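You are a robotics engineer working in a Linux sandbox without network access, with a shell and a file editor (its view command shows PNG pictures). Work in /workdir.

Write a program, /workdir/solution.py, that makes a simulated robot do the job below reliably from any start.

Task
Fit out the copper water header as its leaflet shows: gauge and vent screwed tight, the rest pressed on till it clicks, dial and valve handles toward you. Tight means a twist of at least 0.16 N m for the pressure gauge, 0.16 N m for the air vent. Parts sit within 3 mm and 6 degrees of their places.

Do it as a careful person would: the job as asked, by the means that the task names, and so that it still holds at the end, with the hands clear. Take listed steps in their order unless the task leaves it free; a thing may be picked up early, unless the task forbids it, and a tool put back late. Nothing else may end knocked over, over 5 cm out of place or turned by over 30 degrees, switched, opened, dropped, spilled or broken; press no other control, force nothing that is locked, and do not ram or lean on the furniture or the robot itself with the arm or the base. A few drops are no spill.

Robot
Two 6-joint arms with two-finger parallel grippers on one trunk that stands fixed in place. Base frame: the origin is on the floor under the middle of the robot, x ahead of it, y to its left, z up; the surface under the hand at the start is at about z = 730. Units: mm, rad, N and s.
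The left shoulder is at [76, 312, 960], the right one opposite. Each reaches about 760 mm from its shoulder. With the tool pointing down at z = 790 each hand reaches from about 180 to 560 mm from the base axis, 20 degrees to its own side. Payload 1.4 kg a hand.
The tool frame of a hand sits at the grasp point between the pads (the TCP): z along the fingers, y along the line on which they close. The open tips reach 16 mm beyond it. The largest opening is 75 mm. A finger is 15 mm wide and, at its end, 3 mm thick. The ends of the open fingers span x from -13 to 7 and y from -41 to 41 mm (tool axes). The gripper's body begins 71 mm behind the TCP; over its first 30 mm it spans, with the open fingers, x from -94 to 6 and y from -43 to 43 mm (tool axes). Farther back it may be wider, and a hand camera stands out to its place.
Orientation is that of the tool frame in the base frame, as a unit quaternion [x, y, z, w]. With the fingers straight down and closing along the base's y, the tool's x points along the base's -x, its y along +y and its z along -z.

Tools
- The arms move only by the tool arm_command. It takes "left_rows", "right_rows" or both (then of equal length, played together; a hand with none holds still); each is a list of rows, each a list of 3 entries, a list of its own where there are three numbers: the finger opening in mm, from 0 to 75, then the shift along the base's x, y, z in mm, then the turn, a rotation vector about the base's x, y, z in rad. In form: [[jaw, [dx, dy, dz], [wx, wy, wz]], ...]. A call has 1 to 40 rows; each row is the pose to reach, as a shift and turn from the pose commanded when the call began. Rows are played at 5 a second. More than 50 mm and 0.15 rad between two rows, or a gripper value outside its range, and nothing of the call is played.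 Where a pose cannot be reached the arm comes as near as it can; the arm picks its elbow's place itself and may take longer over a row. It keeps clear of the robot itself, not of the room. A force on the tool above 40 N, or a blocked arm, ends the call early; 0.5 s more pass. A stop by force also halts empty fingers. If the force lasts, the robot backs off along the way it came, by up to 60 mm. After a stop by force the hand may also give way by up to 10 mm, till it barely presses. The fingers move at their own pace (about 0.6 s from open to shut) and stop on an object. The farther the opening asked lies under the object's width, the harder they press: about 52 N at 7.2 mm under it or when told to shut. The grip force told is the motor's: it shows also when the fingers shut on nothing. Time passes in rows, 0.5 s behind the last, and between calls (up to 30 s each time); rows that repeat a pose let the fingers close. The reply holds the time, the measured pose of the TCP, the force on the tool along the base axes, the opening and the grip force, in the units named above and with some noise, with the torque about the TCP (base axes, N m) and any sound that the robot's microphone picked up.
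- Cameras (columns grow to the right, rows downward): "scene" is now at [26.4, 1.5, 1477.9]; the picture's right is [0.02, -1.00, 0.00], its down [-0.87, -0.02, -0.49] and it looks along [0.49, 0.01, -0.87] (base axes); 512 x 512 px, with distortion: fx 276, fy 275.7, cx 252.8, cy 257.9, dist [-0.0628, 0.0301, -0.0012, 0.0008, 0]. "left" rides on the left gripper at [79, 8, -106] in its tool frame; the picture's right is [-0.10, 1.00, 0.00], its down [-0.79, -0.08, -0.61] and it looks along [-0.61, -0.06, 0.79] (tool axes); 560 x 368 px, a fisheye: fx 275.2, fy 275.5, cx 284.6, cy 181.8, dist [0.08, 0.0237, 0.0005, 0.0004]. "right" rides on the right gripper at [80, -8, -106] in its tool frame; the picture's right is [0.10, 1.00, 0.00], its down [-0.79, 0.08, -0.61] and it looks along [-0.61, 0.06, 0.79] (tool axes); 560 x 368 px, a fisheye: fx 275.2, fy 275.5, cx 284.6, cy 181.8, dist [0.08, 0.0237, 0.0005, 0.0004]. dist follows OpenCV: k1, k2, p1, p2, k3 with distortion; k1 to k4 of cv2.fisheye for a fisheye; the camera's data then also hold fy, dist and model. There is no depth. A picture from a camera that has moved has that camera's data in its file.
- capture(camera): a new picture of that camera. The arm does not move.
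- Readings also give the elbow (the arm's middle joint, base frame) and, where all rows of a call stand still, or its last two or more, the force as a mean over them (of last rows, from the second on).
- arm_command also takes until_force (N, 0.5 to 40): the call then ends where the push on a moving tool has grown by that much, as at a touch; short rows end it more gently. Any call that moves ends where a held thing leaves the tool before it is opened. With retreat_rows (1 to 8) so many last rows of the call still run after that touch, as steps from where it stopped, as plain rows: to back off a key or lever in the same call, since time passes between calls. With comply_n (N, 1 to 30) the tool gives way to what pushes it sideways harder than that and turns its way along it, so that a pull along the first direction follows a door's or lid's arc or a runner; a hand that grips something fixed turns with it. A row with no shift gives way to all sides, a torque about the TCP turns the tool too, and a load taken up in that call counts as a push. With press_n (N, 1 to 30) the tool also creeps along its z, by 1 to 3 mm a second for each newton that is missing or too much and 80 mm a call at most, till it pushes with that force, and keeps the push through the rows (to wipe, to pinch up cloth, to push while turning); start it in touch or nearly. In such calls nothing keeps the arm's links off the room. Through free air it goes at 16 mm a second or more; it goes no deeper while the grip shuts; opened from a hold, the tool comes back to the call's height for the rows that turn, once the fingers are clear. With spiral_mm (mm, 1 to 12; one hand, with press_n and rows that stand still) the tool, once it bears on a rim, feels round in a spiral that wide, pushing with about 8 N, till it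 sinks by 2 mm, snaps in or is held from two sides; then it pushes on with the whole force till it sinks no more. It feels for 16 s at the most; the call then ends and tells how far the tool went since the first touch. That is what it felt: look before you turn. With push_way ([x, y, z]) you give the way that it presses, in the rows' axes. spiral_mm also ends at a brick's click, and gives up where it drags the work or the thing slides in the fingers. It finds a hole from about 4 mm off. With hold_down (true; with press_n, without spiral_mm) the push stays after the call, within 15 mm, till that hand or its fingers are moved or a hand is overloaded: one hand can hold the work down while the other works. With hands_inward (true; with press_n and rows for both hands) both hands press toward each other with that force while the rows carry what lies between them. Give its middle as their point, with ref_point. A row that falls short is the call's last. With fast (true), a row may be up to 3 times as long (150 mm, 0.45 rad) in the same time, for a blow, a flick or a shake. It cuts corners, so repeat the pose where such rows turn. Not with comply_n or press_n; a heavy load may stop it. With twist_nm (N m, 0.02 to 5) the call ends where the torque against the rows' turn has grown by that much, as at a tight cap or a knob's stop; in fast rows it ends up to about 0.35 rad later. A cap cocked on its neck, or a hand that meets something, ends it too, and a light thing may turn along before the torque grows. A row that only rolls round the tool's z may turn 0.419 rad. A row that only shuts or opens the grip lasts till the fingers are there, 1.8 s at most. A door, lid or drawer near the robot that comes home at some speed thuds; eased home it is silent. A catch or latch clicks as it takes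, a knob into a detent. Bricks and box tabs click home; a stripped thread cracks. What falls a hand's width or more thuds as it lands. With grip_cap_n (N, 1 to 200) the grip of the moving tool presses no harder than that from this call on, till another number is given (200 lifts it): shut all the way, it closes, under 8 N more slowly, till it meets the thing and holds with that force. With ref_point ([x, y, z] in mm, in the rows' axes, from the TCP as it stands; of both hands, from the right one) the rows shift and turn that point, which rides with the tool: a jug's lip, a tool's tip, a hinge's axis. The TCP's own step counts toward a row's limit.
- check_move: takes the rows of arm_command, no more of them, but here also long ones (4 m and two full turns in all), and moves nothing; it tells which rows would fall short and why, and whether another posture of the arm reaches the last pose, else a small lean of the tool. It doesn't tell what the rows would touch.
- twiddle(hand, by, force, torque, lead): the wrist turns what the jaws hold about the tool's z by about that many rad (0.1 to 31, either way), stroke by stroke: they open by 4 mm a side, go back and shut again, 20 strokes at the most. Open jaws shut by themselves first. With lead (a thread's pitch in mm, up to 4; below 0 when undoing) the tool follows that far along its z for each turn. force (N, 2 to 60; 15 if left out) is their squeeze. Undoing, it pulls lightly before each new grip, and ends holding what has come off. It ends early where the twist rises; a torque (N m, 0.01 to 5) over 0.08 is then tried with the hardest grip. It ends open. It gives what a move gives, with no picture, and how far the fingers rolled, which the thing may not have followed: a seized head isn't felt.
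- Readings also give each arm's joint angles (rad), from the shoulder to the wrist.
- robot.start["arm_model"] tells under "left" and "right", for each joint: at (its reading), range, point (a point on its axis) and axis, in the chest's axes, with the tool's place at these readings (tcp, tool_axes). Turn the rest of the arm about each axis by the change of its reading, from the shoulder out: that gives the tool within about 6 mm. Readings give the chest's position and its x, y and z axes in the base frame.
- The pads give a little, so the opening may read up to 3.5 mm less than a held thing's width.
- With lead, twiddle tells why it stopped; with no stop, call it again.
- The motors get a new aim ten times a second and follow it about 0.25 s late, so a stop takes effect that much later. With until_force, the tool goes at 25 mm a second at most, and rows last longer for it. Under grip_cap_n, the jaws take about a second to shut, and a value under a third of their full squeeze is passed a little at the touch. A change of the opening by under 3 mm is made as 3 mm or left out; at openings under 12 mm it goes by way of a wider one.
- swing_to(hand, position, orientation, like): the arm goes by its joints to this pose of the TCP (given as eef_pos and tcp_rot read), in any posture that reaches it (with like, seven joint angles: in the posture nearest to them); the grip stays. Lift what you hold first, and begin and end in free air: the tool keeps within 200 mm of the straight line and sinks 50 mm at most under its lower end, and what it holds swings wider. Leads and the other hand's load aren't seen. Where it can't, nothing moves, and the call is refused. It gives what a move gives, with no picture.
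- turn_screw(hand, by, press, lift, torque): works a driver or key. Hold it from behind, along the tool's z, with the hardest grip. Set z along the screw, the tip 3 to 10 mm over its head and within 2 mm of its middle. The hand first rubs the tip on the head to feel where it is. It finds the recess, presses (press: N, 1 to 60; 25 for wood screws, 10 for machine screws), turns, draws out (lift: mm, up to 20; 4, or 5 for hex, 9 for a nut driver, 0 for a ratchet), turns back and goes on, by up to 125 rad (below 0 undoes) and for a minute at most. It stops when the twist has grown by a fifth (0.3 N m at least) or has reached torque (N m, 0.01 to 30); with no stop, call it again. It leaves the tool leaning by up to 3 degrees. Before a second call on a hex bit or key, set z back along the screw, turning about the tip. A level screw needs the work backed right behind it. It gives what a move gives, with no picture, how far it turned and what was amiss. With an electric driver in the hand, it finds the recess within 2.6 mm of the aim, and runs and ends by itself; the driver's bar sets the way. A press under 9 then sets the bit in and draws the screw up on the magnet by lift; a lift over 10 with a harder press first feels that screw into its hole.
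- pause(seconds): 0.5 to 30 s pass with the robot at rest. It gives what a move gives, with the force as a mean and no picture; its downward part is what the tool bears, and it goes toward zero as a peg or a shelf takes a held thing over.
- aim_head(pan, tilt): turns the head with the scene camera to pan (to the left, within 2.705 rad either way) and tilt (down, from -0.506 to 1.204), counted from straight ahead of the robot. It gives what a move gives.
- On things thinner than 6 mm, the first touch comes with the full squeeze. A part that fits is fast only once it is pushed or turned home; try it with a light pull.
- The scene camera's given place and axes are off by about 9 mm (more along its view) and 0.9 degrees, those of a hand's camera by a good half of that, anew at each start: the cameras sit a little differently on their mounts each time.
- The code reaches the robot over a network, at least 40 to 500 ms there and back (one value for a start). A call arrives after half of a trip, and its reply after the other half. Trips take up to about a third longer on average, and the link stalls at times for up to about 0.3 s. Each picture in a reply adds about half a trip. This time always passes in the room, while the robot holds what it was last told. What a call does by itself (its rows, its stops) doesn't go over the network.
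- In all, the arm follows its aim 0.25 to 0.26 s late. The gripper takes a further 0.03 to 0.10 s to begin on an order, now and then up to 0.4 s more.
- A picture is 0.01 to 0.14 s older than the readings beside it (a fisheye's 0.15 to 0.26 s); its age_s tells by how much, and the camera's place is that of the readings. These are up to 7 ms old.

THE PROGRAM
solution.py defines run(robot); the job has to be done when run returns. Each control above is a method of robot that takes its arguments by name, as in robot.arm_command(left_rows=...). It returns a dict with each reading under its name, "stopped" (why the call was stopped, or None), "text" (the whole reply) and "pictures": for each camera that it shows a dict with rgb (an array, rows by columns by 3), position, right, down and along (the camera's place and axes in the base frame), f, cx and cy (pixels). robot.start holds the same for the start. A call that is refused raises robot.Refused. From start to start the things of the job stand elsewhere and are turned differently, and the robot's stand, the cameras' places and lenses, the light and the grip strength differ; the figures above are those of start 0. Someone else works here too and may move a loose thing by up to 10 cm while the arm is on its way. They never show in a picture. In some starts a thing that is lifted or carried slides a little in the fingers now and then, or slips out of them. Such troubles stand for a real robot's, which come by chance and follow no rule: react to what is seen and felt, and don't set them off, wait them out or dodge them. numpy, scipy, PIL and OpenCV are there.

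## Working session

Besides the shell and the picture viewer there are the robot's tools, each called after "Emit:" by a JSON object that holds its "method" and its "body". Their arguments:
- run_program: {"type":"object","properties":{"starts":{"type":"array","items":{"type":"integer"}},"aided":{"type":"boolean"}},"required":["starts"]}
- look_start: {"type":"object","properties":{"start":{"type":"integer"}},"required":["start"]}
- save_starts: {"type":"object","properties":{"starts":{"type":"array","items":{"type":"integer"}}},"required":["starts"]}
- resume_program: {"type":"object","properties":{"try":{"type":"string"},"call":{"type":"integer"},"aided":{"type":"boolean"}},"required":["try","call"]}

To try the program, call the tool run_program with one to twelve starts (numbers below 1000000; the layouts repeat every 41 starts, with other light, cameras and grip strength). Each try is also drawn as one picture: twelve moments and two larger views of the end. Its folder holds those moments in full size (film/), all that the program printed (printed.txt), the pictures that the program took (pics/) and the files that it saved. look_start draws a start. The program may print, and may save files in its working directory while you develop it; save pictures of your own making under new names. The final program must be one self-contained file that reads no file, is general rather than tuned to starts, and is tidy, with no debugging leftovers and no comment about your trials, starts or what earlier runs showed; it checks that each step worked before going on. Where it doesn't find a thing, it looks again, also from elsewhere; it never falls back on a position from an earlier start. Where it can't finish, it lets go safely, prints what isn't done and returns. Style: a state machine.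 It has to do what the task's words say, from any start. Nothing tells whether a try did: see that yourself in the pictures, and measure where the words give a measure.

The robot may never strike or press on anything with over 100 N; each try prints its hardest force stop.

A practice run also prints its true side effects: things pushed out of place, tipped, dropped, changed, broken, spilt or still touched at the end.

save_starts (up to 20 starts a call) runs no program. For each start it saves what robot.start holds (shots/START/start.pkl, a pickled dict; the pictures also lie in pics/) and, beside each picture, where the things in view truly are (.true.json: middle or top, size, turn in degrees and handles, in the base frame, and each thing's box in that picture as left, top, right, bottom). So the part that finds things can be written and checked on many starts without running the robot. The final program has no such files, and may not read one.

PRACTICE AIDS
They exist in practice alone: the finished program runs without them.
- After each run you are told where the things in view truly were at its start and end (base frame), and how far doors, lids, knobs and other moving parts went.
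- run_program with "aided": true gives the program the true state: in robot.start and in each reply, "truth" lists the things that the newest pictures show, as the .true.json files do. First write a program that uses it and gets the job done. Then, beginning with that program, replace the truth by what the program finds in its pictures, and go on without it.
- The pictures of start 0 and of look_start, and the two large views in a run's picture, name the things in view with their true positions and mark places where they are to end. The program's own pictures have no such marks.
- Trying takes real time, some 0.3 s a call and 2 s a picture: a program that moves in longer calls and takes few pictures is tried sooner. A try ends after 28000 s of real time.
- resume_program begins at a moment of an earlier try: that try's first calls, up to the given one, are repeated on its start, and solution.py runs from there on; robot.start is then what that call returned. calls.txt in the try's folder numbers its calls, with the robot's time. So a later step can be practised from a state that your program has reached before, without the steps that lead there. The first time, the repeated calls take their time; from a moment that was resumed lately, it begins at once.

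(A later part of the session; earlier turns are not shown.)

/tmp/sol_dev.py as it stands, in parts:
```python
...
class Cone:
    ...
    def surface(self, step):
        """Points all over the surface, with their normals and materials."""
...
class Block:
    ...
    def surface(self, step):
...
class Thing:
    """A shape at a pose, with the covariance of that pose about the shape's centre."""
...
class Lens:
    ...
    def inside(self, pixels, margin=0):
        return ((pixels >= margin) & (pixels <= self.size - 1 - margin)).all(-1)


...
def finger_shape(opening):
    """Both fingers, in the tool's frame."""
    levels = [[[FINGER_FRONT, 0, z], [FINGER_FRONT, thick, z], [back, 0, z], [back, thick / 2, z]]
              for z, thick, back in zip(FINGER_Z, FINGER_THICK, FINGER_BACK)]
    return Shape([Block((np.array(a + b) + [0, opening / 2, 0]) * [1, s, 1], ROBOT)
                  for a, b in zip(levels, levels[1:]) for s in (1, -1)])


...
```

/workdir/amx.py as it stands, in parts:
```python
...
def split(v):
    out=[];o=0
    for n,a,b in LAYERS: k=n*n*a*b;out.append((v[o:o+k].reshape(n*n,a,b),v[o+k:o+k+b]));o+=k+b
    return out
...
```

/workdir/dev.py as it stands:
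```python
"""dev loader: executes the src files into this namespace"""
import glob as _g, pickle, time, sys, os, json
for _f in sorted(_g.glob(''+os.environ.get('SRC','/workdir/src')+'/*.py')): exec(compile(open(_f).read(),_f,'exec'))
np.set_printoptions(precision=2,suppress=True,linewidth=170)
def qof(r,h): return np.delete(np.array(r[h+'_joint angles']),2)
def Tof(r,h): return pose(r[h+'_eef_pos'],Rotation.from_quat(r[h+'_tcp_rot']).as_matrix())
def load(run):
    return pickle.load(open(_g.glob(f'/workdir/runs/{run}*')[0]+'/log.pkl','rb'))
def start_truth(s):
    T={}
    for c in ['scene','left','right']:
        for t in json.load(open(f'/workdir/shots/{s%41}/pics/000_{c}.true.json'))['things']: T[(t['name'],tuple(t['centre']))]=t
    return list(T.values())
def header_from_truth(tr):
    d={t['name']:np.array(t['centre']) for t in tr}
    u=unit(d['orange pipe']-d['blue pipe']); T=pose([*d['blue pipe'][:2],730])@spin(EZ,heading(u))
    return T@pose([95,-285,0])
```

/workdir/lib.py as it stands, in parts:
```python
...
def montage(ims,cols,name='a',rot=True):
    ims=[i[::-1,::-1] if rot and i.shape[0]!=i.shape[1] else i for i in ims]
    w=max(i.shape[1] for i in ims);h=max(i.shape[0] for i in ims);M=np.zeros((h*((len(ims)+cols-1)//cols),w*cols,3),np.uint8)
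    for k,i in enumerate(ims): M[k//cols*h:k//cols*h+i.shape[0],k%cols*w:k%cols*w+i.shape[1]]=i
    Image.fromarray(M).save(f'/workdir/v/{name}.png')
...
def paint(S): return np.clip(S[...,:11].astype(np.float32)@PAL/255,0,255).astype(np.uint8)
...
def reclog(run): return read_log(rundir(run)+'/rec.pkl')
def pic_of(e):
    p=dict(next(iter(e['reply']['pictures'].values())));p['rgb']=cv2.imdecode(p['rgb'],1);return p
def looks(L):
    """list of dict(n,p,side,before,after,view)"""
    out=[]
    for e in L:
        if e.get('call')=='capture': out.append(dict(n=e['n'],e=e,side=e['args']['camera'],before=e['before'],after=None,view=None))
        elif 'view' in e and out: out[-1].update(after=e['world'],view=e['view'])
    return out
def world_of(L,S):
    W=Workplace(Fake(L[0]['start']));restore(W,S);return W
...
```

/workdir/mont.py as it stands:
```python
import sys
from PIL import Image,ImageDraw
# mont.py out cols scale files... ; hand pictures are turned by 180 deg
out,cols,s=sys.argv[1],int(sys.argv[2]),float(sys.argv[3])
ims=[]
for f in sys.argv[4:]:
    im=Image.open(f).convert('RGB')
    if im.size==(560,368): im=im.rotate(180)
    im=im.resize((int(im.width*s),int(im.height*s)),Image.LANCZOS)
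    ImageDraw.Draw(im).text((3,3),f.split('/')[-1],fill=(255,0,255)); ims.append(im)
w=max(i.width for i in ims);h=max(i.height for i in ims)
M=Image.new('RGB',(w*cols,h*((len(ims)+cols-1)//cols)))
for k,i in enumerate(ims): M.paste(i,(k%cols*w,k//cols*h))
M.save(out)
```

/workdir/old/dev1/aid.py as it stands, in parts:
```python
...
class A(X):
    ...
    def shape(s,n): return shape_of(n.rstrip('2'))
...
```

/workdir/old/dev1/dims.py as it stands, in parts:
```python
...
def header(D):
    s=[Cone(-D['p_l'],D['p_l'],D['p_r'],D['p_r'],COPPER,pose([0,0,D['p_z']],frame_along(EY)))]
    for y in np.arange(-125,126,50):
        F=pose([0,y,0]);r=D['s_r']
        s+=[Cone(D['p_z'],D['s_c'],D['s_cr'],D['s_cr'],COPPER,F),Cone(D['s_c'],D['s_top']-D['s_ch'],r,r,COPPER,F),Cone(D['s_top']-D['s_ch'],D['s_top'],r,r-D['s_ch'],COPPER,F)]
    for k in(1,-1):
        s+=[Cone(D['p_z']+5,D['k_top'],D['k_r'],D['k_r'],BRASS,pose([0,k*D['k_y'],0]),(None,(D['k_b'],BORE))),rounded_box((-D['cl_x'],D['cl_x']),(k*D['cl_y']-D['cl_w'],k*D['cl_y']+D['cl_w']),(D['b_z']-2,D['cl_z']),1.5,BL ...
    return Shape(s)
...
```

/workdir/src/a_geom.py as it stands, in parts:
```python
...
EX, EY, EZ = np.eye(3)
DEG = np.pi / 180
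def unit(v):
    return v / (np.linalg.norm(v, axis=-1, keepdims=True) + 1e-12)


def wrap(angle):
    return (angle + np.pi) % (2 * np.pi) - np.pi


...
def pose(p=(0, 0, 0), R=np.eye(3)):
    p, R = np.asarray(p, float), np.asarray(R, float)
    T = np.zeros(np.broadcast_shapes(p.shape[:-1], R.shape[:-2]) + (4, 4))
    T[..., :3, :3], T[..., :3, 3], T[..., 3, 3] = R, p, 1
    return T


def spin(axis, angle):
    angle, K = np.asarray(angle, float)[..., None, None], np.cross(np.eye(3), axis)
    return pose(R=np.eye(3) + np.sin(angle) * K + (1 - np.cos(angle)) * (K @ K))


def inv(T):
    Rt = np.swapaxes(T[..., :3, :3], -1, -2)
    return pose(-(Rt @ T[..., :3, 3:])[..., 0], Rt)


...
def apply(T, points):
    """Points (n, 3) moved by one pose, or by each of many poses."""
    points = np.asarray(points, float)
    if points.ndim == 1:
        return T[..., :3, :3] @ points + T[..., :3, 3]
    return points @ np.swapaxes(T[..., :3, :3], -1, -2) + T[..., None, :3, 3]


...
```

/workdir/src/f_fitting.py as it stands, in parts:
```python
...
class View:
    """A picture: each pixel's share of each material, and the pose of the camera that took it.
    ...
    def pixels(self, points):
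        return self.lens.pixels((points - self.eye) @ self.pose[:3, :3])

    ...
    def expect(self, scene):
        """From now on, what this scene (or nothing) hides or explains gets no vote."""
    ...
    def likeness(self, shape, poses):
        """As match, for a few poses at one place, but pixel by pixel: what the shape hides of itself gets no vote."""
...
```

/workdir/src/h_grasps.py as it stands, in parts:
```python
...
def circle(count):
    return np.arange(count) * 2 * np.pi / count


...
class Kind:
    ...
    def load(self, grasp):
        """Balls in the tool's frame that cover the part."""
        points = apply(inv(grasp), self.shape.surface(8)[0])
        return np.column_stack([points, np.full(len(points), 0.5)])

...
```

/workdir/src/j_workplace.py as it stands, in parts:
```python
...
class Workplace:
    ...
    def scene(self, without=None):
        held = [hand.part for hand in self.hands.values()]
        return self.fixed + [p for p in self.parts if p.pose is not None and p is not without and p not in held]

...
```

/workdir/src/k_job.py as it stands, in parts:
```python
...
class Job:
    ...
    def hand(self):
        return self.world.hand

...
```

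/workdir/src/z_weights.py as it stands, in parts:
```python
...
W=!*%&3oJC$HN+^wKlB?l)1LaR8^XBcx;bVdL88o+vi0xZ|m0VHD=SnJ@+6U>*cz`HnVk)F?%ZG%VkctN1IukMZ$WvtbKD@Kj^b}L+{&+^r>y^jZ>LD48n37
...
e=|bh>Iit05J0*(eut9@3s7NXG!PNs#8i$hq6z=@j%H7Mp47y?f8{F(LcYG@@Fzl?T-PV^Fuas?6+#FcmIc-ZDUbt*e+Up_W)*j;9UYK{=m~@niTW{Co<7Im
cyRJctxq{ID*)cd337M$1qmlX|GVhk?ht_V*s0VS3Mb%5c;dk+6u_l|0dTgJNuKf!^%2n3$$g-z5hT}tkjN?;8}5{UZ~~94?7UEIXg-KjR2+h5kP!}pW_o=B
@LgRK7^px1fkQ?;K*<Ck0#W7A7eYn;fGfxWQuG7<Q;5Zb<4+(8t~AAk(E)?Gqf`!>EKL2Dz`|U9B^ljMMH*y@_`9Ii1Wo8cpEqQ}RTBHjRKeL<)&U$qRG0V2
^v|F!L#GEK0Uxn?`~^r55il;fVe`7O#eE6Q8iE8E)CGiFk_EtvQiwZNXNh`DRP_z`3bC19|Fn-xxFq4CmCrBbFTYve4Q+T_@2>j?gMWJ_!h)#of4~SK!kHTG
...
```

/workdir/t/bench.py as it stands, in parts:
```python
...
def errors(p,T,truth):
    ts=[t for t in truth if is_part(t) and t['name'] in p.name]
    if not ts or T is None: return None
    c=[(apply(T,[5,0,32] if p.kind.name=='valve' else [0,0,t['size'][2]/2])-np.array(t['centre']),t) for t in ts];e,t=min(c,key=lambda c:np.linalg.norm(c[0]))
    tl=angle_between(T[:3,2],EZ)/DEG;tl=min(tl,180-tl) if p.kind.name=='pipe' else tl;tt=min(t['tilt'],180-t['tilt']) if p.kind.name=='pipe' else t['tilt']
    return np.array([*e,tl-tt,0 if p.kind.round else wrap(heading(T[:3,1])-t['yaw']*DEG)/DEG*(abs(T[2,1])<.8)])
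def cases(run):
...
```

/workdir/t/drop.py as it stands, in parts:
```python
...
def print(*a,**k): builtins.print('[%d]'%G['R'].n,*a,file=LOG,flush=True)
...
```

```bash
cd /workdir && cat rec.py t/bench.py lib.py; P=runs/070_start424/pics; ./py mont.py v/a.png 4 0.6 $P/{014,016,044,046,049,051,053,122,124,129,131,133,140,144,147,149,160,171,231,262}_left.png
```

```text
# ======== dev only ========
import pickle, os, time, sys, traceback
np.set_printoptions(precision=2, suppress=True, linewidth=170)
def snapshot(W):
    return dict(parts=[{k:list(v) if isinstance(v,list) else v for k,v in p.__dict__.items() if k not in ('shape','kind','base')} for p in W.parts],
                hands={s:dict(arm=(h.arm.error.copy(),h.arm.spread.copy()),fingers=(h.fingers.pose,h.fingers.spread),part=h.part and W.parts.index(h.part),
                              rest={k:v for k,v in h.__dict__.items() if k not in('robot','arm','fingers','part')}) for s,h in W.hands.items()},
                side=W.hand.side,header=W.header and W.header.pose, leaflet=W.leaflet and W.leaflet.pose)
def restore(W,S):
    for p,d in zip(W.parts,S['parts']): p.__dict__.update(d);p.goes=p.__dict__.pop('presses',p.goes)
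    for s,h in W.hands.items():
        d=S['hands'][s];h.arm.error,h.arm.spread=(a.copy() for a in d['arm']);h.fingers.pose,h.fingers.spread=d['fingers'];h.part=None if d['part'] is None else W.parts[d['part']];h.__dict__.update(d['rest'])
    W.fixed=W.fixed[:1];W.hand=W.hands[S.get('side','left')]
    if S['header'] is not None:
        W.header,W.leaflet=Thing(HEADER,S['header'],FIRM),Thing(LEAFLET,S['leaflet']);W.fixed+=[W.header,Thing(TIMBER,S['header']),W.leaflet]
def job_state(J):
    def enc(v):
        if isinstance(v,Part): return ('PART',J.world.parts.index(v))
        if isinstance(v,Hand): return ('HAND',v.side)
        if isinstance(v,list): return [enc(a) for a in v]
        if type(v).__name__=='State': return ('STATE',v.name)
        if isinstance(v,Route): return ('ROUTE',v.spots,v.errand)
        return v
    return {k:enc(v) for k,v in J.__dict__.items() if k not in('world','views')}
def job_restore(J,d):
    def dec(v):
        if isinstance(v,tuple) and v and isinstance(v[0],str) and v[0] in('PART','HAND','STATE'): return J.world.parts[v[1]] if v[0]=='PART' else J.world.hands[v[1]] if v[0]=='HAND' else State[v[1]]
        if isinstance(v,list): return [dec(a) for a in v]
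        return v
    J.__dict__.update({k:dec(v) for k,v in d.items() if k!='hand'})
    if d.get('hand'): J.world.hand=dec(d['hand'])
    if isinstance(J.route,tuple): W=J.world;J.route=Route({s:h.arm for s,h in W.hands.items()},W.room(J.part),J.part.kind,W.place(J.part),*J.route[1:])
def read_log(path):
    out=[]
    with open(path,'rb') as f:
        while True:
            try: out.append(pickle.load(f))
            except Exception: return out
class Rec:
    def __init__(s,robot):
        s.r=robot;s.start=robot.start;s.Refused=robot.Refused;s.n=0;s.f=open('rec.pkl','wb');s.W=None;s.last=robot.start;s.t0=time.time();s.truth={};s.pics=0;s.label='ORIENT'
    def put(s,**k): pickle.dump(dict(n=s.n,**k),s.f);s.f.flush()
    def __getattr__(s,name):
        def call(**k):
            before=snapshot(s.W) if name=='capture' and s.W else None
            r=getattr(s.r,name)(**k);s.n+=1;d=dict(r);d.pop('arm_model',None)
            if name=='capture':
                s.pics+=1;d['pictures']={c:dict(p,rgb=cv2.imencode('.png',p['rgb'])[1]) for c,p in r['pictures'].items()}
                s.truth=r.get('truth')
            else: s.last=r
            s.put(call=name,args=k,reply=d,before=before);return r
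        return call
def mark(J,label,quiet=False):
    R=J.world.robot;R.put(mark=label,world=snapshot(J.world),job=job_state(J),times=(R.last.get('time_s',0),time.time()-R.t0,time.process_time(),R.pics))
    if not quiet: print('[%d] %s t=%.0f real=%.0f cpu=%.0f pics=%d'%(R.n,label,R.last.get('time_s',0),time.time()-R.t0,time.process_time(),R.pics),flush=True)
_look=Workplace.look
def _look_logged(W,hand,*a,**k):
    v=_look(W,hand,*a,**k)
    if isinstance(W.robot,Rec): W.robot.put(view=v.pose,side=hand.side,sure=v.sure,world=snapshot(W),caller=sys._getframe(1).f_code.co_name)
    return v
Workplace.look=_look_logged
def begin(robot,resume=None):
    """resume = (run, call) picks up the last mark made at that call"""
    R=Rec(robot)
    if resume:
        resume=min(resume,key=lambda r:abs(float(open('/workdir/runs/%s/calls.txt'%r[0]).readlines()[r[1]-1].split()[1])-robot.start['time_s']));print('resume',resume,robot.start['time_s'])
        L=read_log('/workdir/runs/%s/rec.pkl'%resume[0]);m=[e for e in L if 'mark' in e and e['n']==resume[1]][0]
        first=L[0]['start'];R.start=first;J=Job(R);restore(J.world,m['world']);job_restore(J,m['job']);R.n=m['n'];R.label=m['mark']
    else: J=Job(R)
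    R.put(start={k:v for k,v in R.start.items() if k!='arm_model'});R.W=J.world
    return J
def deg(d): return np.concatenate([d[:3],d[3:]/DEG])
"""bench.py out.pkl step RUN... : looks redone offline, errors against the truth"""
from lib import *
P=kit()
def errors(p,T,truth):
    ts=[t for t in truth if is_part(t) and t['name'] in p.name]
    if not ts or T is None: return None
    c=[(apply(T,[5,0,32] if p.kind.name=='valve' else [0,0,t['size'][2]/2])-np.array(t['centre']),t) for t in ts];e,t=min(c,key=lambda c:np.linalg.norm(c[0]))
    tl=angle_between(T[:3,2],EZ)/DEG;tl=min(tl,180-tl) if p.kind.name=='pipe' else tl;tt=min(t['tilt'],180-t['tilt']) if p.kind.name=='pipe' else t['tilt']
    return np.array([*e,tl-tt,0 if p.kind.round else wrap(heading(T[:3,1])-t['yaw']*DEG)/DEG*(abs(T[2,1])<.8)])
def cases(run):
    st=int(rundir(run).split('start')[1]);L=reclog(run);H=header_from_truth(start_truth(st));taken=None
    for e in L:
        if 'mark' in e:
            state=e['mark'];cur=e['job']['part']
            if state=='PICK': taken=None
        if e.get('call')=='capture': cap=e
        if 'view' in e and cap['before']['header'] is not None:
            h=cap['before']['hands'][e['side']]
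            if h['part'] is not None and taken is None: taken=h['rest']['taken']
            yield dict(run=run,n=e['n'],state=state,cur=cur and cur[1],cap=cap,caller=e.get('caller'),side=e['side'],taken=taken,H=H,L=L,old=e)
def redo(c,fresh=True):
    W=world_of(c['L'],c['cap']['before']);W.robot.p=pic_of(c['cap']);hand=W.hands[c['side']]
    for h in W.hands.values(): h.arm.error[:]=h.arm.error
    for p in W.parts:
        if p.pose is not None: p.pose=rigid(p.pose)
    if hand.part:
        hand.taken=rigid(c['taken']);hand.grasp=hand.taken if fresh else rigid(hand.grasp)
    part=W.parts[c['cur']] if c['cur'] is not None else None
    v=W.look(hand,part if c['caller'] in('follow','let_go') else None,c['caller'] in('press','straighten','start_thread'));return W,hand,part,v
if __name__=='__main__':
    out=[];Workplace.find=lambda *a,**k:False
    for run in sys.argv[3:]:
        for c in list(cases(run))[::int(sys.argv[2])]:
            if c['state'] in('SURVEY','SEEK','INSPECT') or c['cur'] is None or not eval(os.environ.get('IF','1')): continue
            W,hand,part,v=redo(c);D=c['H']@inv(W.header.pose);e=errors(part,None if part.pose is None else D@part.pose,c['cap']['reply'].get('truth') or [])
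            r=dict(run=run,n=c['n'],kind=part.kind.name,name=part.name,caller=c['caller'],held=bool(hand.part),seated=part.seated,vsure=v.sure,lost=part.pose is None,e=e,T=part.pose,eye=v.eye)
            r['sure']=hand.sure if hand.part else 0 if part.pose is None else support(v,W.scene(),part)[0];r['wide']=bool(hand.part) and not np.allclose(hand.taken,rigid(c['taken']))
            out.append(r)
    pickle.dump(out,open(sys.argv[1],'wb'))
"""dev helpers"""
from dev import *
from PIL import Image
MOUNT0={h:pose([79.5,8*s,-106],Rotation.from_matrix(np.array([[-0.096*s,-0.787,-0.609],[0.9953,-0.076*s,-0.059*s],[0,-0.612,0.791]])).as_matrix()) for h,s in SIGN.items()}
MS=pickle.load(open('/workdir/fing.pkl','rb'))[1]
LF=pickle.load(open('/workdir/leaf.pkl','rb'))
def leaf(st,H): x0,a=LF[st%41];return H@pose([x0-6,0,0])@spin(EZ,a*DEG)@pose([97,0,0])
def hsv_shares(rgb):
    f=cv2.GaussianBlur(rgb,(0,0),0.7).astype(np.float32)/255
    hsv=cv2.cvtColor(f,cv2.COLOR_RGB2HSV);h,s,v=hsv[...,0],hsv[...,1],hsv[...,2]
    wood=(h>20)&(h<55)&(s>.15)&(s<.65)&(v>.35)
    m=np.median(f[wood],0) if wood.sum()>3000 else np.array([.7,.6,.42])
    g=np.array([.70,.60,.42])/m; f=np.clip(f*(g/g.mean()*g.mean()**.5).astype(np.float32),0,1)
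    hsv=cv2.cvtColor(f,cv2.COLOR_RGB2HSV);h,s,v=hsv[...,0],hsv[...,1],hsv[...,2]
    S=np.zeros(rgb.shape[:2]+(MATERIALS,),np.float32)
    cu=(h>12)&(h<32)&(s>.52)&(v>.15); S[...,COPPER]=S[...,ORANGE]=cu
    S[...,BRASS]=(h>=35)&(h<55)&(s>.74)&(v>.25)
    S[...,RED]=((h<=12)|(h>340))&(s>.5)&(v>.15); S[...,BLUE]=(h>195)&(h<245)&(s>.45)&(v>.2)
    dark=(v<.3)&(s<.45)|(v<.12); S[...,BLACK]=dark*.7; S[...,BORE]=(v<.3)*.7;S[...,ROBOT]=dark*.3
    S[...,WHITE]=S[...,PAPER]=S[...,DIAL]=(s<.2)&(v>.45)
    S[...,WOOD]=wood
    return cv2.GaussianBlur(S,(0,0),0.6)
class Cam(View):
    def __init__(s,p,T,spread=None,pivot=(0,0,0)): s.lens=Lens(p);s.pose=T;s.spread=spread;s.pivot=pivot;s.riders=[]
class RawView(Cam):
    def __init__(s,p,*a): super().__init__(p,*a); s.rgb=p['rgb'].astype(np.float32); s.mask=None; s.last=np.zeros(0),np.zeros(0)
    def edges(self,pixels,normals,labels,reach):
        if not len(pixels): return np.zeros(0),np.zeros(0)
        st=np.arange(-reach-2,reach+2.01,.25); line=pixels[:,None]+normals[:,None]*st[:,None]; tang=normals[:,::-1]*[1,-1]
        c=sum(cv2.remap(self.rgb,*(line+tang[:,None]*k).astype(np.float32).transpose(2,0,1).copy(),cv2.INTER_CUBIC,borderMode=cv2.BORDER_REPLICATE) for k in(-.7,0,.7))/3
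        n=len(st); d=c[:,n//2+6:n//2+11].mean(1)-c[:,n//2-10:n//2-5].mean(1)
        pr=(c*unit(d)[:,None]).sum(-1); g=(pr[:,6:]-pr[:,:-6])[:,5:-5]; s2=st[8:-8]
        b=np.clip(np.argmax(g*np.exp(-.5*(s2/(1.5*reach))**2),1),1,len(s2)-2); r=np.arange(len(b))
        a0,a1,a2=g[r,b-1],g[r,b],g[r,b+1]; den=a0-2*a1+a2
        off=s2[b]+.25*np.clip(.5*(a0-a2)/np.where(den<-1e-6,den,-1e9),-1,1)
        thick=(labels[:,1]==labels[:,2])&(labels[:,3]==labels[:,4])
        w=np.clip((a1-8)/25,0,1)*(b>1)*(b<len(s2)-2)*thick
        if self.mask is not None: q=pixels.astype(int); w=w*(self.mask[q[:,1],q[:,0]]==0)
        self.last=off,w
        return off,w
COL=dict(red=RED,blue=BLUE,white=WHITE,orange=ORANGE)
@lru_cache(None)
def shape_of(n):
    w=n.split()
    return valve_shape(COL[w[0]]) if w[1]=='valve' else pipe_shape(COL[w[0]]) if w[1]=='pipe' else dict(cap=cap_shape,vent=vent_shape,gauge=gauge_shape)[w[1]]()
def is_part(t): return t['name'].split()[-1] in('valve','pipe','cap','vent','gauge')
def part_poses(t):
    """the poses that fit a truth entry (yaw = heading of its local x)"""
    k=t['name'].split()[-1]; c=np.array(t['centre']); sz=np.array(t['size'])
    mid=[0,-5,32] if k=='valve' else [0,0,sz[2]/2]
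    Fix=spin(EZ,-np.pi/2)   # my x (handle, dial) = its -y
    out=[]
    if t['tilt']==0: Rs=[spin(EZ,t['yaw']*DEG)]
    else:
        Rs=[]; zr=t['foot_top_z'][1]-t['foot_top_z'][0]
        ro=np.arange(0,360,1.)*DEG; R=spin(EY,t['tilt']*DEG)@spin(EZ,ro)
        ext=np.abs(R[:,2,:3])@sz; e=np.abs(ext-zr)
        for i in range(360):
            if e[i]<1.6 and e[i]<=e[i-1] and e[i]<e[(i+1)%360]: Rs.append(spin(EZ,t['yaw']*DEG-heading(R[i,:3,0]))@R[i])
    return [pose(c)@R@pose(-np.array(mid))@Fix for R in Rs]
def montage(ims,cols,name='a',rot=True):
    ims=[i[::-1,::-1] if rot and i.shape[0]!=i.shape[1] else i for i in ims]
    w=max(i.shape[1] for i in ims);h=max(i.shape[0] for i in ims);M=np.zeros((h*((len(ims)+cols-1)//cols),w*cols,3),np.uint8)
    for k,i in enumerate(ims): M[k//cols*h:k//cols*h+i.shape[0],k%cols*w:k%cols*w+i.shape[1]]=i
    Image.fromarray(M).save(f'/workdir/v/{name}.png')
def overlay(rgb,view,scene,s=2,things=None,col=(0,255,0)):
    im=cv2.resize(rgb,None,fx=s,fy=s,interpolation=cv2.INTER_CUBIC)
    px=view.contour(scene,things or scene)[2]
    q=np.rint((px+.5)*s-.5).astype(int); im[q[:,1],q[:,0]]=col; im[q[:,1],q[:,0]+1]=col
    return im
PAL=np.array([[90,90,90],[190,160,110],[200,220,200],[120,0,160],[200,90,30],[230,200,0],[10,10,10],[255,0,0],[0,60,255],[255,255,255],[0,130,0]],np.float32)
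def paint(S): return np.clip(S[...,:11].astype(np.float32)@PAL/255,0,255).astype(np.uint8)
exec(open('/workdir/rec.py').read())
class Fake:
    Refused=RuntimeError
    def __init__(s,start): s.start=start
    def capture(s,camera): return {'pictures':{camera:s.p}}
    def aim_head(s,**k): pass
def rundir(run): return sorted(glob.glob(f'/workdir/runs/{run}*'))[0] if not os.path.isdir(f'/workdir/runs/{run}') else f'/workdir/runs/{run}'
import glob
def reclog(run): return read_log(rundir(run)+'/rec.pkl')
def pic_of(e):
    p=dict(next(iter(e['reply']['pictures'].values())));p['rgb']=cv2.imdecode(p['rgb'],1);return p
def looks(L):
    """list of dict(n,p,side,before,after,view)"""
    out=[]
    for e in L:
        if e.get('call')=='capture': out.append(dict(n=e['n'],e=e,side=e['args']['camera'],before=e['before'],after=None,view=None))
        elif 'view' in e and out: out[-1].update(after=e['world'],view=e['view'])
    return out
def world_of(L,S):
    W=Workplace(Fake(L[0]['start']));restore(W,S);return W
def cam_of(W,k,p=None):
    p=p or pic_of(k['e'])
    if k['side']=='scene': return Cam(p,stated_pose(p))
    h=W.hands[k['side']];v=Cam(p,k['view']);v.riders=[Thing(finger_shape(round(h.width,1)),h.fingers.pose)]
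    return v
```

View /workdir/v/a.png

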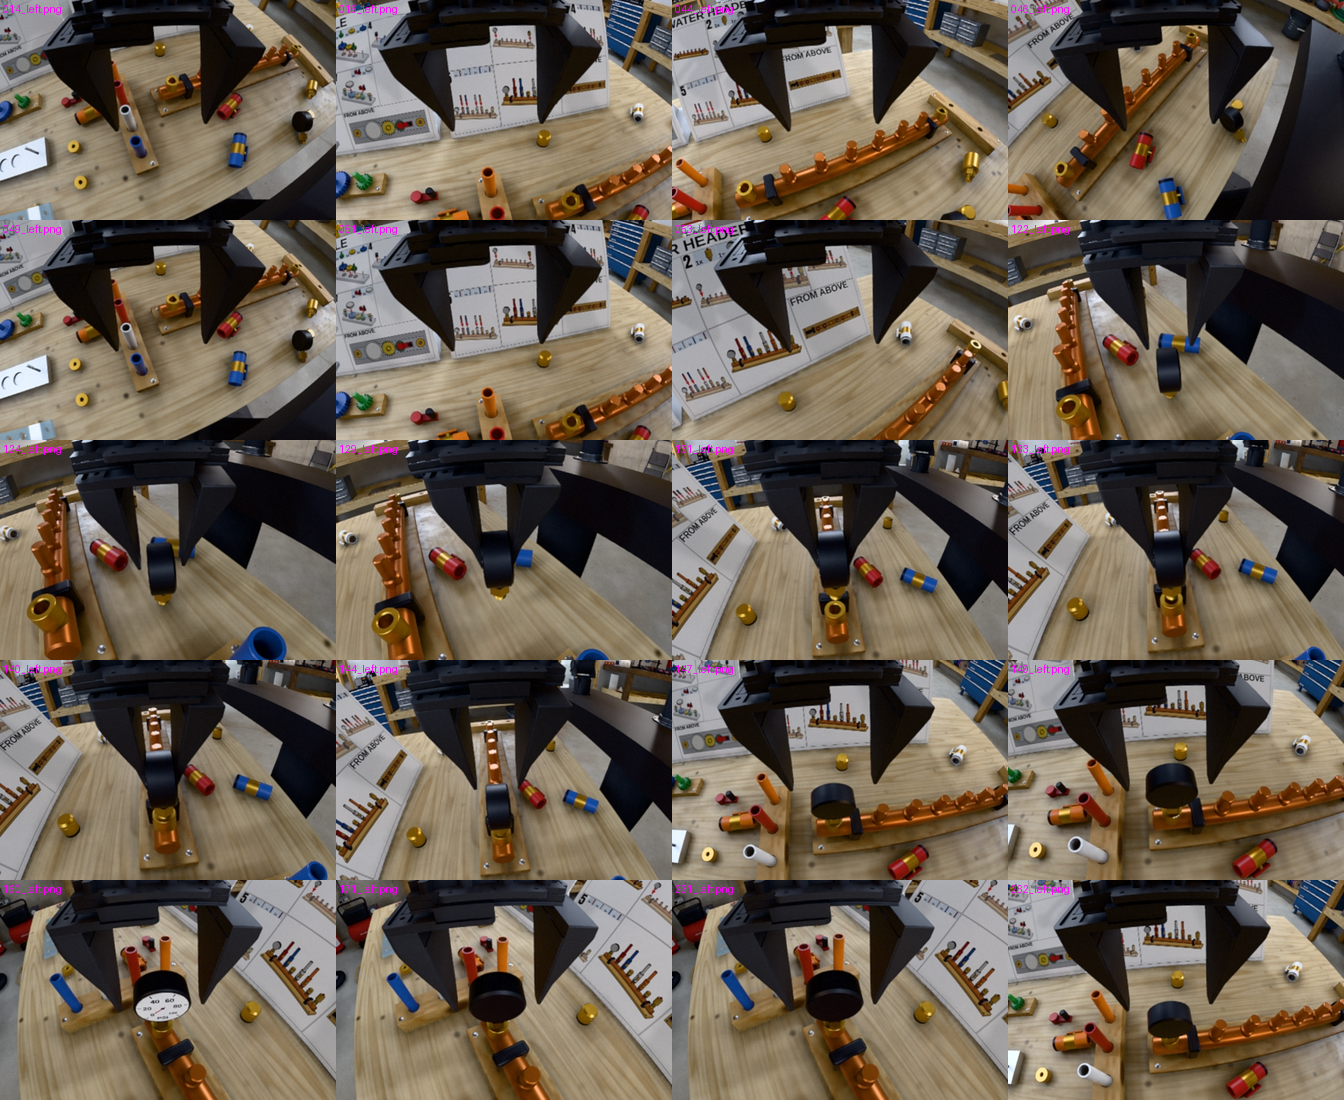

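```bash
cd /workdir && cp -r src old/s10 && cp solution.py old/final_s10.py && grep -n "DIAL\|MATERIALS =" src/[a-d]*.py | head; sed -n 1,130p src/h_grasps.py; ls runs | tr '\n' ' ' | sed 's/_start/:/g' | cut -c1-3500; nproc; free -g
```

```text
src/b_shapes.py:6:ORANGE, DIAL, MATERIALS = COPPER, WHITE, 11  # Look-alikes count as one material.
src/c_things.py:43:        Cone(9.5, 11, 23.8, 22.5, BLACK, case, (None, (21.9, DIAL)))])
# --------------------------------------------------------------------------
# Grasps, and the hand-overs by way of the bench that bring a part to its place.
# --------------------------------------------------------------------------

PLAY = 13.0  # mm by which the fingers open wider than the part
# Where the usual way to close in on a part fails: with less play, or askew, so that the fingers swing the part round.
SHIFTS = [(7, 0)] + [(play, side * skew * DEG) for play, skew in ((17, 11), (24, 23), (38, 38)) for side in (1, -1)]


def circle(count):
    return np.arange(count) * 2 * np.pi / count


def lying(height, roll=0.0):
    """A part on its side, with its axis along x at this height."""
    return pose([0, 0, height]) @ spin(EY, np.pi / 2) @ spin(EZ, roll)


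class Kind:
    """A kind of part: its shape, how it rests, and the tool's poses in its frame that hold it.

    A hold is (frame, azimuths, width, pad): the pad's point (x, z) goes to the frame's origin, and the
    fingers close across the frame's z.  Plain holds serve for all; makeshifts only fetch a part.
    The entry is how far above its place the part first meets what takes it.  Lookalikes leave its bulk where it is."""

    def __init__(self, name, shape, length, entry, rests, holds, makeshifts):
        self.name, self.shape, self.entry = name, shape, entry
        self.threaded, self.round = name in ("vent", "gauge"), name in ("vent", "cap", "pipe")
        self.twins = spin(EZ, circle(32 if self.round else 1))
        self.middle, self.reversal = np.array([0, 0, length / 2]), pose([0, 0, length]) @ spin(EX, np.pi)
        self.rests = np.array([pose(-apply(T, self.middle) * [1, 1, 0]) @ T for T in [np.eye(4)] + rests])
        bulk = pose([0, 0, 51], frame_along(EX, EZ)) if name == "gauge" else pose(self.middle)
        spins, flips = grid(circle(1 if self.round else 18), circle(2))
        self.lookalikes = bulk @ spin(EZ, spins) @ spin(EX, flips) @ inv(bulk)
        points, found = shape.surface(1.5)[0].astype(np.float32), []
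        for plain, group in ((True, holds), (False, makeshifts)):
            for frame, azimuths, width, (x, z) in group:
                for G in frame @ tool_axes(*grid(azimuths, circle(48 if plain else 96))) @ pose([-x, 0, -z]):
                    contact = self._contact(apply(inv(G).astype(np.float32), points), width)
                    if contact > (10 if plain else 6):
                        found.append((G, width, plain, 4 / contact + (0 if plain else 1 + max(z - 9, 0) / 2)))
        self.grasps, self.widths, self.plain, self.flaws = map(np.array, zip(*found))

    @staticmethod
    def _contact(points, width):
        """The length along which the pads bear on the part, or 0 if anything else is in their way."""
        x, y, z = points[:, 0], np.abs(points[:, 1]), points[:, 2]
        inset = np.minimum(np.minimum(FINGER_TIP - z, FINGER_FRONT - x), x - np.interp(z, FINGER_Z, FINGER_BACK))
        bearing = points[(inset > 0) & (y > width / 2 - 1.5) & (z > -12)]
        if len(bearing) < 6 or z.min() < -54 or (y[inset > -2] > width / 2 + 0.5).any():
            return 0.0
        return np.hypot(np.ptp(bearing[:, 0]), np.ptp(bearing[:, 2]))

    def load(self, grasp):
        """Balls in the tool's frame that cover the part."""
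        points = apply(inv(grasp), self.shape.surface(8)[0])
        return np.column_stack([points, np.full(len(points), 0.5)])

    def awkwardness(self, grasps):
        """What it costs to set the part on with these grasps: the hand should be steep and see foot and handle."""
        lean = angle_between(grasps[:, :3, 2], -EZ)
        sight = angle_between(apply(grasps, CAMERA) - self.middle, EZ)
        costs = lean ** 2 / 2 + 6 * (lean > 49 * DEG) + 2.5 * np.maximum(45 * DEG - sight, 0)
        costs += (self.name == "valve") * 0.3 * heading(apply(grasps, CAMERA)) ** 2
        return np.where((sight > 24 * DEG) & (lean < 80 * DEG), costs, np.inf)

    def turned(self, rest, count):
        """A rest in so many headings, or in one if they are all alike."""
        return spin(EZ, circle(1 if self.round and abs(rest[2, 2]) > 0.9 else count)) @ rest


@lru_cache(None)
def kind_of(name):
    def at(height, axis=EZ):
        return pose([0, 0, height], frame_along(axis, EZ if axis is EX else EX))

    def inverted(length):
        return pose([0, 0, length]) @ spin(EY, np.pi)

    def by_ends(length):
        return pose([0, 0, length / 2]) @ spin(EX, np.pi / 2)

    deep, tip, shallow, edge = (-2.0, -2.0), (1.7, 8.5), (1.7, 10.5), (1.7, 12.0)
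    one = [0.0]
    if name == "valve":
        return Kind(name, valve_shape(RED), 64, 21, [lying(13, 67.5 * DEG), lying(13, -67.5 * DEG), inverted(64)],
                    [(at(5), circle(16), 26, tip), (at(58.5), circle(16), 26, tip), (at(55), circle(16), 26, deep)],
                    [(at(z), circle(32), 26, pad) for z in (4, 60) for pad in (shallow, edge)]
                    + [(by_ends(64), one, 64, pad) for pad in (tip, (1.7, 14.0), (1.7, 18.0))])
    if name == "cap":
        return Kind(name, cap_shape(), 30, 21, [lying(13), inverted(30)], [(at(z), one, 26, tip) for z in (15, 19)],
                    [(at(z), one, 26, pad) for z in (15, 24) for pad in (tip, edge)]
                    + [(by_ends(30), one, 30, pad) for pad in (tip, edge)])
    if name == "pipe":
        return Kind(name, pipe_shape(RED), 90, 22, [lying(7.7)],
                    [(at(z), one, 15.5, pad) for z in (60, 76) for pad in (shallow, deep)],
                    [(at(z), one, 15.5, edge) for z in (15, 45, 75)])
    if name == "vent":
        return Kind(name, vent_shape(), 72, 10, [lying(16)], [(at(46), one, 31.8, pad) for pad in ((1.7, 6.0), deep)],
                    [(at(z), one, 31.8, pad) for z in (33, 54) for pad in (tip, shallow)]
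                    + [(at(z), one, 20.5, pad) for z in (10, 14) for pad in (tip, shallow)])
    case, faces = pose([0, 0, 51], frame_along(EX, EZ)), [np.pi / 2, -np.pi / 2]
    return Kind(name, gauge_shape(), 75, 10, [lying(11), lying(11, np.pi)],
                [(at(51), [0, np.pi], 47.8, pad) for pad in (shallow, (0.0, 5.0))] + [(at(57), faces, 22, (0.0, 2.0))],
                [(case, circle(32), 47.8, pad) for pad in (shallow, (1.7, 15.0), (1.7, 19.0))]
                + [(at(51), faces, 22, (1.7, z)) for z in (10, 25)]
                + [(at(z), circle(16), 20.5, pad) for z in (11, 16) for pad in (tip, shallow)])


def jaw_for(width, play=PLAY):
    """The opening with which the fingers pass over a part."""
    return min(width + play, OPEN)


def skewed(tools, skew, part_pose):
    """Tool poses turned about their fingertips, such that a lying part will swing or a standing one tip."""
    axes = unit(np.cross(tools[..., :3, 1], EZ)) if abs(part_pose[2, 2]) > 0.9 else EZ
    tips = pose(apply(tools, [1.7, 0, 8.5]))
    return tips @ pose(R=turn(skew * axes)) @ inv(tips) @ tools


def tool_costs(arm, room, T, jaw, lift=30, slack=0.0):
    """What it costs to stand at the tool poses T and to rise from them by lift; inf where it can't be done."""
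    costs = np.full(len(T), np.inf)
    lowest = apply(T, [[85, 0, -116], [-78, 0, -80]])[..., 2].min(-1)
    k = np.flatnonzero((T[:, 2, 2] < 0.2 + slack / 20) & (np.abs(T[:, 2, 1]) < 0.6) & (lowest > BENCH_Z + 23 - slack))
    (q, ok), (high, ok_high) = arm.solve(T[k]), arm.solve(raised(T[k], lift))
    ok = np.minimum(ok, ok_high) + slack / 100
    good = (ok > 0.025) & (np.abs(q - high).max(-1) < 1)
    k, q, high, ok = k[good], q[good], high[good], ok[good]
002:1 005:0 006:0 007:0 007:1 007:21 008:30 009:30 010:30 011:3 012:3 013:3 014:10 014:14 014:18 014:23 014:26 014:31 014:32 014:38 014:4 014:8 015:18 015:21 015:26 015:3 015:30 015:4 016:30 017:30 018:30 019:30 020:30 021:30 022:30 023:30 024:30 025:30 026:30 027:30 028:30 029:30 030:30 031:30 032:30 033:30 034:30 035:0 035:1 035:10 035:21 035:23 035:26 035:29 035:3 036:30 037:30 038:0 039:45 039:51 039:59 039:62 039:64 039:70 039:81 039:83 040:81 041:81 042:45 043:45 044:45 045:125 045:126 045:129 045:137 045:138 045:143 045:146 045:148 045:149 045:154 045:155 045:161 046:205 046:206 046:207 046:208 046:209 046:210 046:211 046:212 046:213 046:214 046:215 046:216 047:217 047:218 047:219 047:220 047:221 047:222 047:223 047:224 047:225 047:226 047:227 047:228 048:251 048:253 048:254 048:255 048:257 048:258 048:259 048:262 048:263 048:265 048:268 048:270 049:247 049:256 049:267 049:273 049:274 049:276 049:279 049:280 049:281 049:282 049:283 049:285 050:256 051:281 052:155 053:256 054:281 055:281 056:256 057:281 058:155 059:263 060:155 061:287 061:289 061:290 061:291 061:293 061:301 061:302 061:305 061:307 061:310 061:312 061:313 062:291 063:291 064:329 064:335 064:338 064:339 064:344 064:349 064:357 064:359 064:360 064:361 064:366 064:368 065:357 066:357 067:344 068:374 068:376 068:378 068:380 069:410 069:411 069:412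 069:413 069:414 069:415 069:416 069:417 069:418 069:419 069:420 069:421 070:422 070:423 070:424 070:425 070:426 070:427 070:428 070:429 070:430 070:431 070:432 070:433 
2
               total        used        free      shared  buff/cache   available
Mem:               3           0           3           0           0           3
Swap:              0           0           0
```

```bash
cd /workdir && cat py && cat > t/td.py <<'E'
"""td.py out.pkl step RUN...: own and half-turned scores of the gauge in recorded looks"""
from bench import *
out=[]
for run in sys.argv[3:]:
    cs=[c for c in cases(run) if c['cur']==0 or c['state']=='INSPECT']
    for c in cs[::int(sys.argv[2])]:
        try: W=world_of(c['L'],c['old']['world'])
        except Exception as e: print(run,e);break
        part=W.parts[0];hand=W.hands[c['side']]
        if part.pose is None: continue
        v=View(pic_of(c['cap']),c['old']['view']);v.riders=[Thing(finger_shape(round(hand.width,1)),hand.fingers.pose)]
        if not v.lens.inside(v.pixels(part.centre),0): continue
        D=c['H']@inv(W.header.pose);e=errors(part,D@part.pose,c['cap']['reply'].get('truth') or [])
        v.expect(W.scene(part));sc=v.likeness(part.shape,part.pose@spin(EZ,circle(36)));low=apply(part.pose@spin(EZ,circle(36)),part.shape.surface(6)[0])[...,2].min(1)
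        out.append(dict(run=run,n=c['n'],name=part.name,state=c['state'],caller=c['caller'],held=bool(hand.part),e=e,sc=np.array(sc),low=low,T=part.pose,far=np.linalg.norm(part.centre-v.eye),face=unit(v.eye-apply(part.pose,51*EZ))@part.pose[:3,0],sure=c['old']['sure']))
pickle.dump(out,open(sys.argv[1],'wb'))
E
A=$(cd runs; ls -d 064_* 068_* 049_*); B=$(cd runs; ls -d 061_* 048_* 047_start22*)
(cd t; time ../py td.py /tmp/td1.pkl 1 $A > /tmp/td1.txt 2>&1 &  time ../py td.py /tmp/td2.pkl 1 $B > /tmp/td2.txt 2>&1; wait); cat /tmp/td1.txt /tmp/td2.txt | tail
```

```text
#!/bin/bash
export OMP_NUM_THREADS=1 OPENBLAS_NUM_THREADS=1 PYTHONPATH=/workdir:$PYTHONPATH
exec python "$@"
real	6m8.864s
user	5m27.820s
sys	0m16.611s

real	9m32.295s
user	8m59.124s
sys	0m12.991s
```

```bash
cd /workdir && cat > t/tds.py <<'E'
from lib import *
R=sum([pickle.load(open(f,'rb')) for f in sys.argv[1:]],[])
print(len(R))
good=[];g2=[]
for r in R:
    s=r['sc'];gain=s[18]-s[0];e=r['e']
    far=np.abs(wrap(circle(36)))>25*DEG;t=s.copy();t[far&(r['low']<727)]=-1e4;gain2=t[far].max()-t[~far].max()
    wrong=e is not None and abs(e[4])>20
    if wrong or gain>8 or gain2>30: print(r['run'][4:],r['n'],r['state'],r['caller'],'held' if r['held'] else '','far %.0f'%r['far'],e if e is None else e.round(0),'face %.2f'%r['face'],'sure %.2f'%r['sure'],'gain %.0f any %.0f at %d'%(gain,gain2,np.flatnonzero(far)[t[far].argmax()]*10),'own %.0f'%s[0],'WRONG'*bool(wrong))
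    else: good.append((abs(r['face']),gain))
good=np.array(good)
for a,b in zip([0,.05,.1,.2,.3,.5,.7],[.05,.1,.2,.3,.5,.7,1]):
    k=(good[:,0]>=a)&(good[:,0]<b);print(a,b,k.sum(),np.percentile(good[k,1],[0,5,25,50,75,95,100]).round(0) if k.any() else '')
E
cd t; ../py tds.py /tmp/td1.pkl /tmp/td2.pkl
```

```text
2112
start276 337 PICK follow  far 175 [-2. -2. -6.  6. 37.] face -0.95 sure 0.75 gain -1443 any -85 at 30 own 1053 WRONG
start276 339 PICK follow  far 147 [-3. -3. -4.  4. 35.] face -0.91 sure 0.70 gain -1339 any -129 at 30 own 1010 WRONG
start329 305 PICK follow  far 161 [ -9. -14.  -1.   3.  75.] face 0.83 sure 0.69 gain -1223 any -10674 at 30 own 674 WRONG
start329 307 PICK follow  far 134 [ -8. -14.  -0.   1.  74.] face 0.81 sure 0.71 gain -1173 any -1173 at 180 own 679 WRONG
start329 313 PICK pick held far 120 [ -8. -12.  -1.   0.  74.] face 0.78 sure 0.21 gain -1095 any -296 at 330 own 695 WRONG
start329 315 CARRY watch_load held far 119 [ 13. -10.   0.   0.  74.] face 0.77 sure 0.95 gain -1095 any -302 at 330 own 710 WRONG
start329 321 PUT_DOWN let_go  far 156 [ 12. -10.   0.   1.  74.] face 0.85 sure 0.75 gain -1264 any -1264 at 180 own 778 WRONG
start329 323 PICK follow  far 177 [ 12. -10.   1.  -1.  74.] face 1.00 sure 0.82 gain -1510 any -1510 at 180 own 841 WRONG
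start329 325 PICK follow  far 151 [ 12. -10.   1.  -1.  74.] face 1.00 sure 0.79 gain -1489 any -1489 at 180 own 843 WRONG
start329 332 PICK follow  far 187 [12. -8.  1.  0. 68.] face 0.46 sure 0.75 gain -226 any -226 at 180 own 626 WRONG
start329 334 PICK follow  far 167 [13. -9.  0.  1. 68.] face 0.31 sure 0.79 gain -257 any -257 at 180 own 634 WRONG
start329 367 PICK follow  far 183 [-0. -1. -0.  1. -1.] face 0.55 sure 0.82 gain 141 any 141 at 180 own 449 
start329 373 PICK pick held far 153 [-1.  0. -0.  1. -1.] face 0.33 sure 0.83 gain 82 any 82 at 180 own 469 
start329 376 RECOVER recover held far 153 [ 17. -15.  26. -61. 136.] face 0.33 sure 0.87 gain 0 any 76 at 230 own -380 WRONG
start329 378 CARRY watch_load held far 153 [  -3.   29.  -21.  -70. -110.] face 0.33 sure 0.97 gain -0 any 53 at 230 own -310 WRONG
start329 434 PICK pick held far 111 [ -3.   4.  -2.  -0. -24.] face -0.24 sure 0.88 gain -224 any -97 at 330 own 412 WRONG
start329 436 CARRY watch_load held far 111 [ -5.  -1.  -1.  -0. -23.] face -0.23 sure 0.73 gain -211 any -153 at 210 own 417 WRONG
start329 442 PUT_DOWN let_go  far 142 [ -6.  -1.  -1.   0. -24.] face -0.43 sure 0.78 gain -568 any -568 at 180 own 621 WRONG
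start329 444 PICK follow  far 178 [ -6.  -1.   0.  -1. -24.] face -1.00 sure 0.77 gain -1532 any -1490 at 170 own 957 WRONG
start329 446 PICK follow  far 149 [ -6.  -1.   0.  -1. -24.] face -1.00 sure 0.76 gain -1516 any -1486 at 170 own 943 WRONG
start329 450 PICK pick held far 132 [ -6.  -2.   1.  -1. -24.] face -1.00 sure 0.91 gain -1499 any -21 at 30 own 932 WRONG
start338 81 PICK follow  far 173 [  -4.   27.   -0.    0. -160.] face -0.84 sure 0.91 gain -1264 any -1264 at 180 own 633 WRONG
start338 83 PICK follow  far 149 [  -4.   27.   -1.    0. -159.] face -0.79 sure 0.90 gain -1149 any -1149 at 180 own 653 WRONG
start338 87 PICK pick held far 137 [  -7.   27.    0.    0. -171.] face -0.72 sure 0.90 gain -1033 any -21 at 40 own 708 WRONG
start338 89 CARRY watch_load held far 137 [  23.   18.   -2.    1. -172.] face -0.72 sure 0.95 gain -1022 any -23 at 40 own 770 WRONG
start338 95 PUT_DOWN let_go  far 172 [  22.   18.   -1.    2. -170.] face -0.80 sure 0.82 gain -1179 any -1179 at 180 own 825 WRONG
start338 97 PICK follow  far 190 [  21.   18.    0.    0. -170.] face -1.00 sure 0.75 gain -1503 any -1503 at 180 own 864 WRONG
start338 99 PICK follow  far 161 [  21.   18.    0.    0. -170.] face -1.00 sure 0.70 gain -1517 any -1517 at 180 own 871 WRONG
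start338 103 PICK pick held far 144 [  23.   18.    0.    0. -170.] face -1.00 sure 0.87 gain -1502 any -33 at 330 own 872 WRONG
start338 105 CARRY watch_load held far 144 [   2.    1.  -29. -170.  180.] face -1.00 sure 0.90 gain -1491 any -32 at 30 own 752 WRONG
start339 228 CARRY watch_load held far 162 [-0. -0. -1. -2. -0.] face 0.16 sure 0.98 gain 33 any 33 at 180 own 509 
start359 47 PICK follow  far 203 [-0.  0. -1.  1. -0.] face -0.41 sure 0.80 gain 43 any 43 at 180 own 284 
start359 200 CARRY watch_load held far 147 [  -4.    7.  -23. -138. -179.] face -0.03 sure 0.69 gain 0 any 0 at 180 own -36 WRONG
start360 149 PICK follow  far 177 [ 2.  0.  1.  0. -0.] face 0.20 sure 0.45 gain 152 any 133 at 180 own 468 
start361 129 PICK pick held far 155 [-1. -1. -0.  0. -1.] face 0.46 sure 0.95 gain 5 any 33 at 110 own 74 
start361 149 PICK pick held far 162 [ 0. -1. -1.  0.  0.] face 0.22 sure 0.91 gain 73 any 73 at 180 own 470 
start366 148 PICK pick held far 125 [-1. -0.  1. -1.  0.] face 0.31 sure 0.96 gain 46 any 46 at 180 own 421 
start366 151 CARRY watch_load held far 125 [ 0. -1. -0. -0. -0.] face 0.31 sure 0.94 gain 244 any 244 at 180 own 346 
start366 168 PICK pick held far 155 [-0. -1.  1.  1. -1.] face 0.17 sure 0.87 gain 95 any 95 at 180 own 467 
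start366 170 CARRY watch_load held far 155 [-0.  1. -0.  0. -0.] face 0.16 sure 0.98 gain 8 any 8 at 180 own 490 
start251 86 SET_ON start_thread held far 160 [ 0.  1. -2.  1.  1.] face 0.10 sure 0.94 gain 9 any 9 at 180 own 566 
0 0.05 184 [-2. -1. -0. -0.  0.  1.  1.]
0.05 0.1 341 [-29.  -7.  -2.  -0.   0.   1.   7.]
0.1 0.2 80 [-185. -170. -149. -119.  -81.  -17.   -6.]
0.2 0.3 116 [-355. -329. -293. -262. -205. -102.    3.]
0.3 0.5 193 [-1003.  -672.  -592.  -546.  -466.  -234.     0.]
0.5 0.7 595 [-1420.  -990.  -887.  -795.  -750.  -682.    -5.]
0.7 1 562 [-1646. -1526. -1386. -1192. -1077. -1017.   -87.]
```

```bash
cd /workdir && cat > t/gp.py <<'E'
from lib import *
ims=[]
for a in sys.argv[1:]:
    run,n=a.split(':');L=reclog(run);k=[k for k in looks(L) if k['n']==int(n)][0];W=world_of(L,k['after']);p=pic_of(k['e']);v=View(p,k['view'])
    c=np.clip(v.pixels(apply(W.parts[0].pose,45*EZ)),[80,80],[480,288]).astype(int);sl=np.s_[c[1]-80:c[1]+80,c[0]-80:c[0]+80]
    ims.append(cv2.resize(np.hstack([p['rgb'][sl],paint(v.shares)[sl]]),None,fx=1.4,fy=1.4))
montage(ims,3,rot=False)
E
cd t; ../py gp.py 064_start329:367 064_start329:373 064_start360:149 064_start366:151 064_start366:168 064_start361:149 064_start359:47 064_start338:81 064_start329:305; cat full.py; cat aid.py | head -30
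```

```text
def run(robot):
    J=begin(robot,RESUME);R=J.world.robot;state=State[R.label];line=''
    while state is not State.DONE:
        mark(J,state.name,True)
        try: new=J.step(state)
        except Exception: print('CRASH [%d]'%R.n,traceback.format_exc()[-900:]);break
        if new is State.RECOVER: print('  ^ [%d]'%R.n,J.part and J.part.name)
        if J.troubles>12 and new is State.RECOVER: print('too many troubles');break
        state=new
    mark(J,'END')
# dev: lean on the truth where the pictures fail
TR={}
def truth_now(W):
    R=W.robot;return [t for t in (R.truth or []) if t['name'].split()[-1] in('valve','pipe','cap','vent','gauge')]
def offset(W):
    if 'D' not in TR:
        d={t['name']:np.array(t['centre']) for ts in TR['seen'] for t in ts}
        if 'blue pipe' not in d or 'orange pipe' not in d: return None
        u=unit(d['orange pipe']-d['blue pipe']);TR['D']=W.header.pose@inv(pose([*d['blue pipe'][:2],730])@spin(EZ,heading(u))@pose([95,-285,0]))
    return TR['D']
def mid_of(p): return np.array([5,0,32.]) if p.kind.name=='valve' else p.kind.middle
TR['seen']=[]
_confirm=Workplace.confirm
def confirm(W,parts,view,target):
    ts=truth_now(W);TR['seen'].append(ts);D=offset(W)
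    if D is None: return
    keep=[p for p in parts if not any(t['name'] in p.name and np.linalg.norm(apply(D,t['centre'])-apply(p.pose,mid_of(p)))<6 for t in ts)]
    _confirm(W,[p for p in keep if p.kind.name!='pipe' or p is target],view,target)
Workplace.confirm=confirm
_find=Workplace.find
def find(W,part,views,near=None,radius=170.):
    ok=_find(W,part,views,near,radius);D=offset(W)
    if D is None: return ok
    ts=[]
    for seen in TR['seen'][::-1][:len(views)]:
        ts+=[t for t in seen if t['name'] in part.name and not any(np.linalg.norm(np.array(t['centre'])-u['centre'])<10 for u in ts)]
    ts=[t for t in ts if not any(p is not part and p.kind is part.kind and p.pose is not None and np.linalg.norm(apply(D,t['centre'])-apply(p.pose,mid_of(p)))<10 for p in W.parts)]
    if ok and (not ts or any(np.linalg.norm(apply(D,t['centre'])-apply(part.pose,mid_of(part)))<6 and abs(angle_between(part.pose[:3,2],EZ)/DEG-t['tilt'])<12 for t in ts)): return ok
    if not ts: return ok
    t=ts[0];print('  AID [%d]'%W.robot.n,part.name,'wrong' if ok else 'not found');part.pose=None
```

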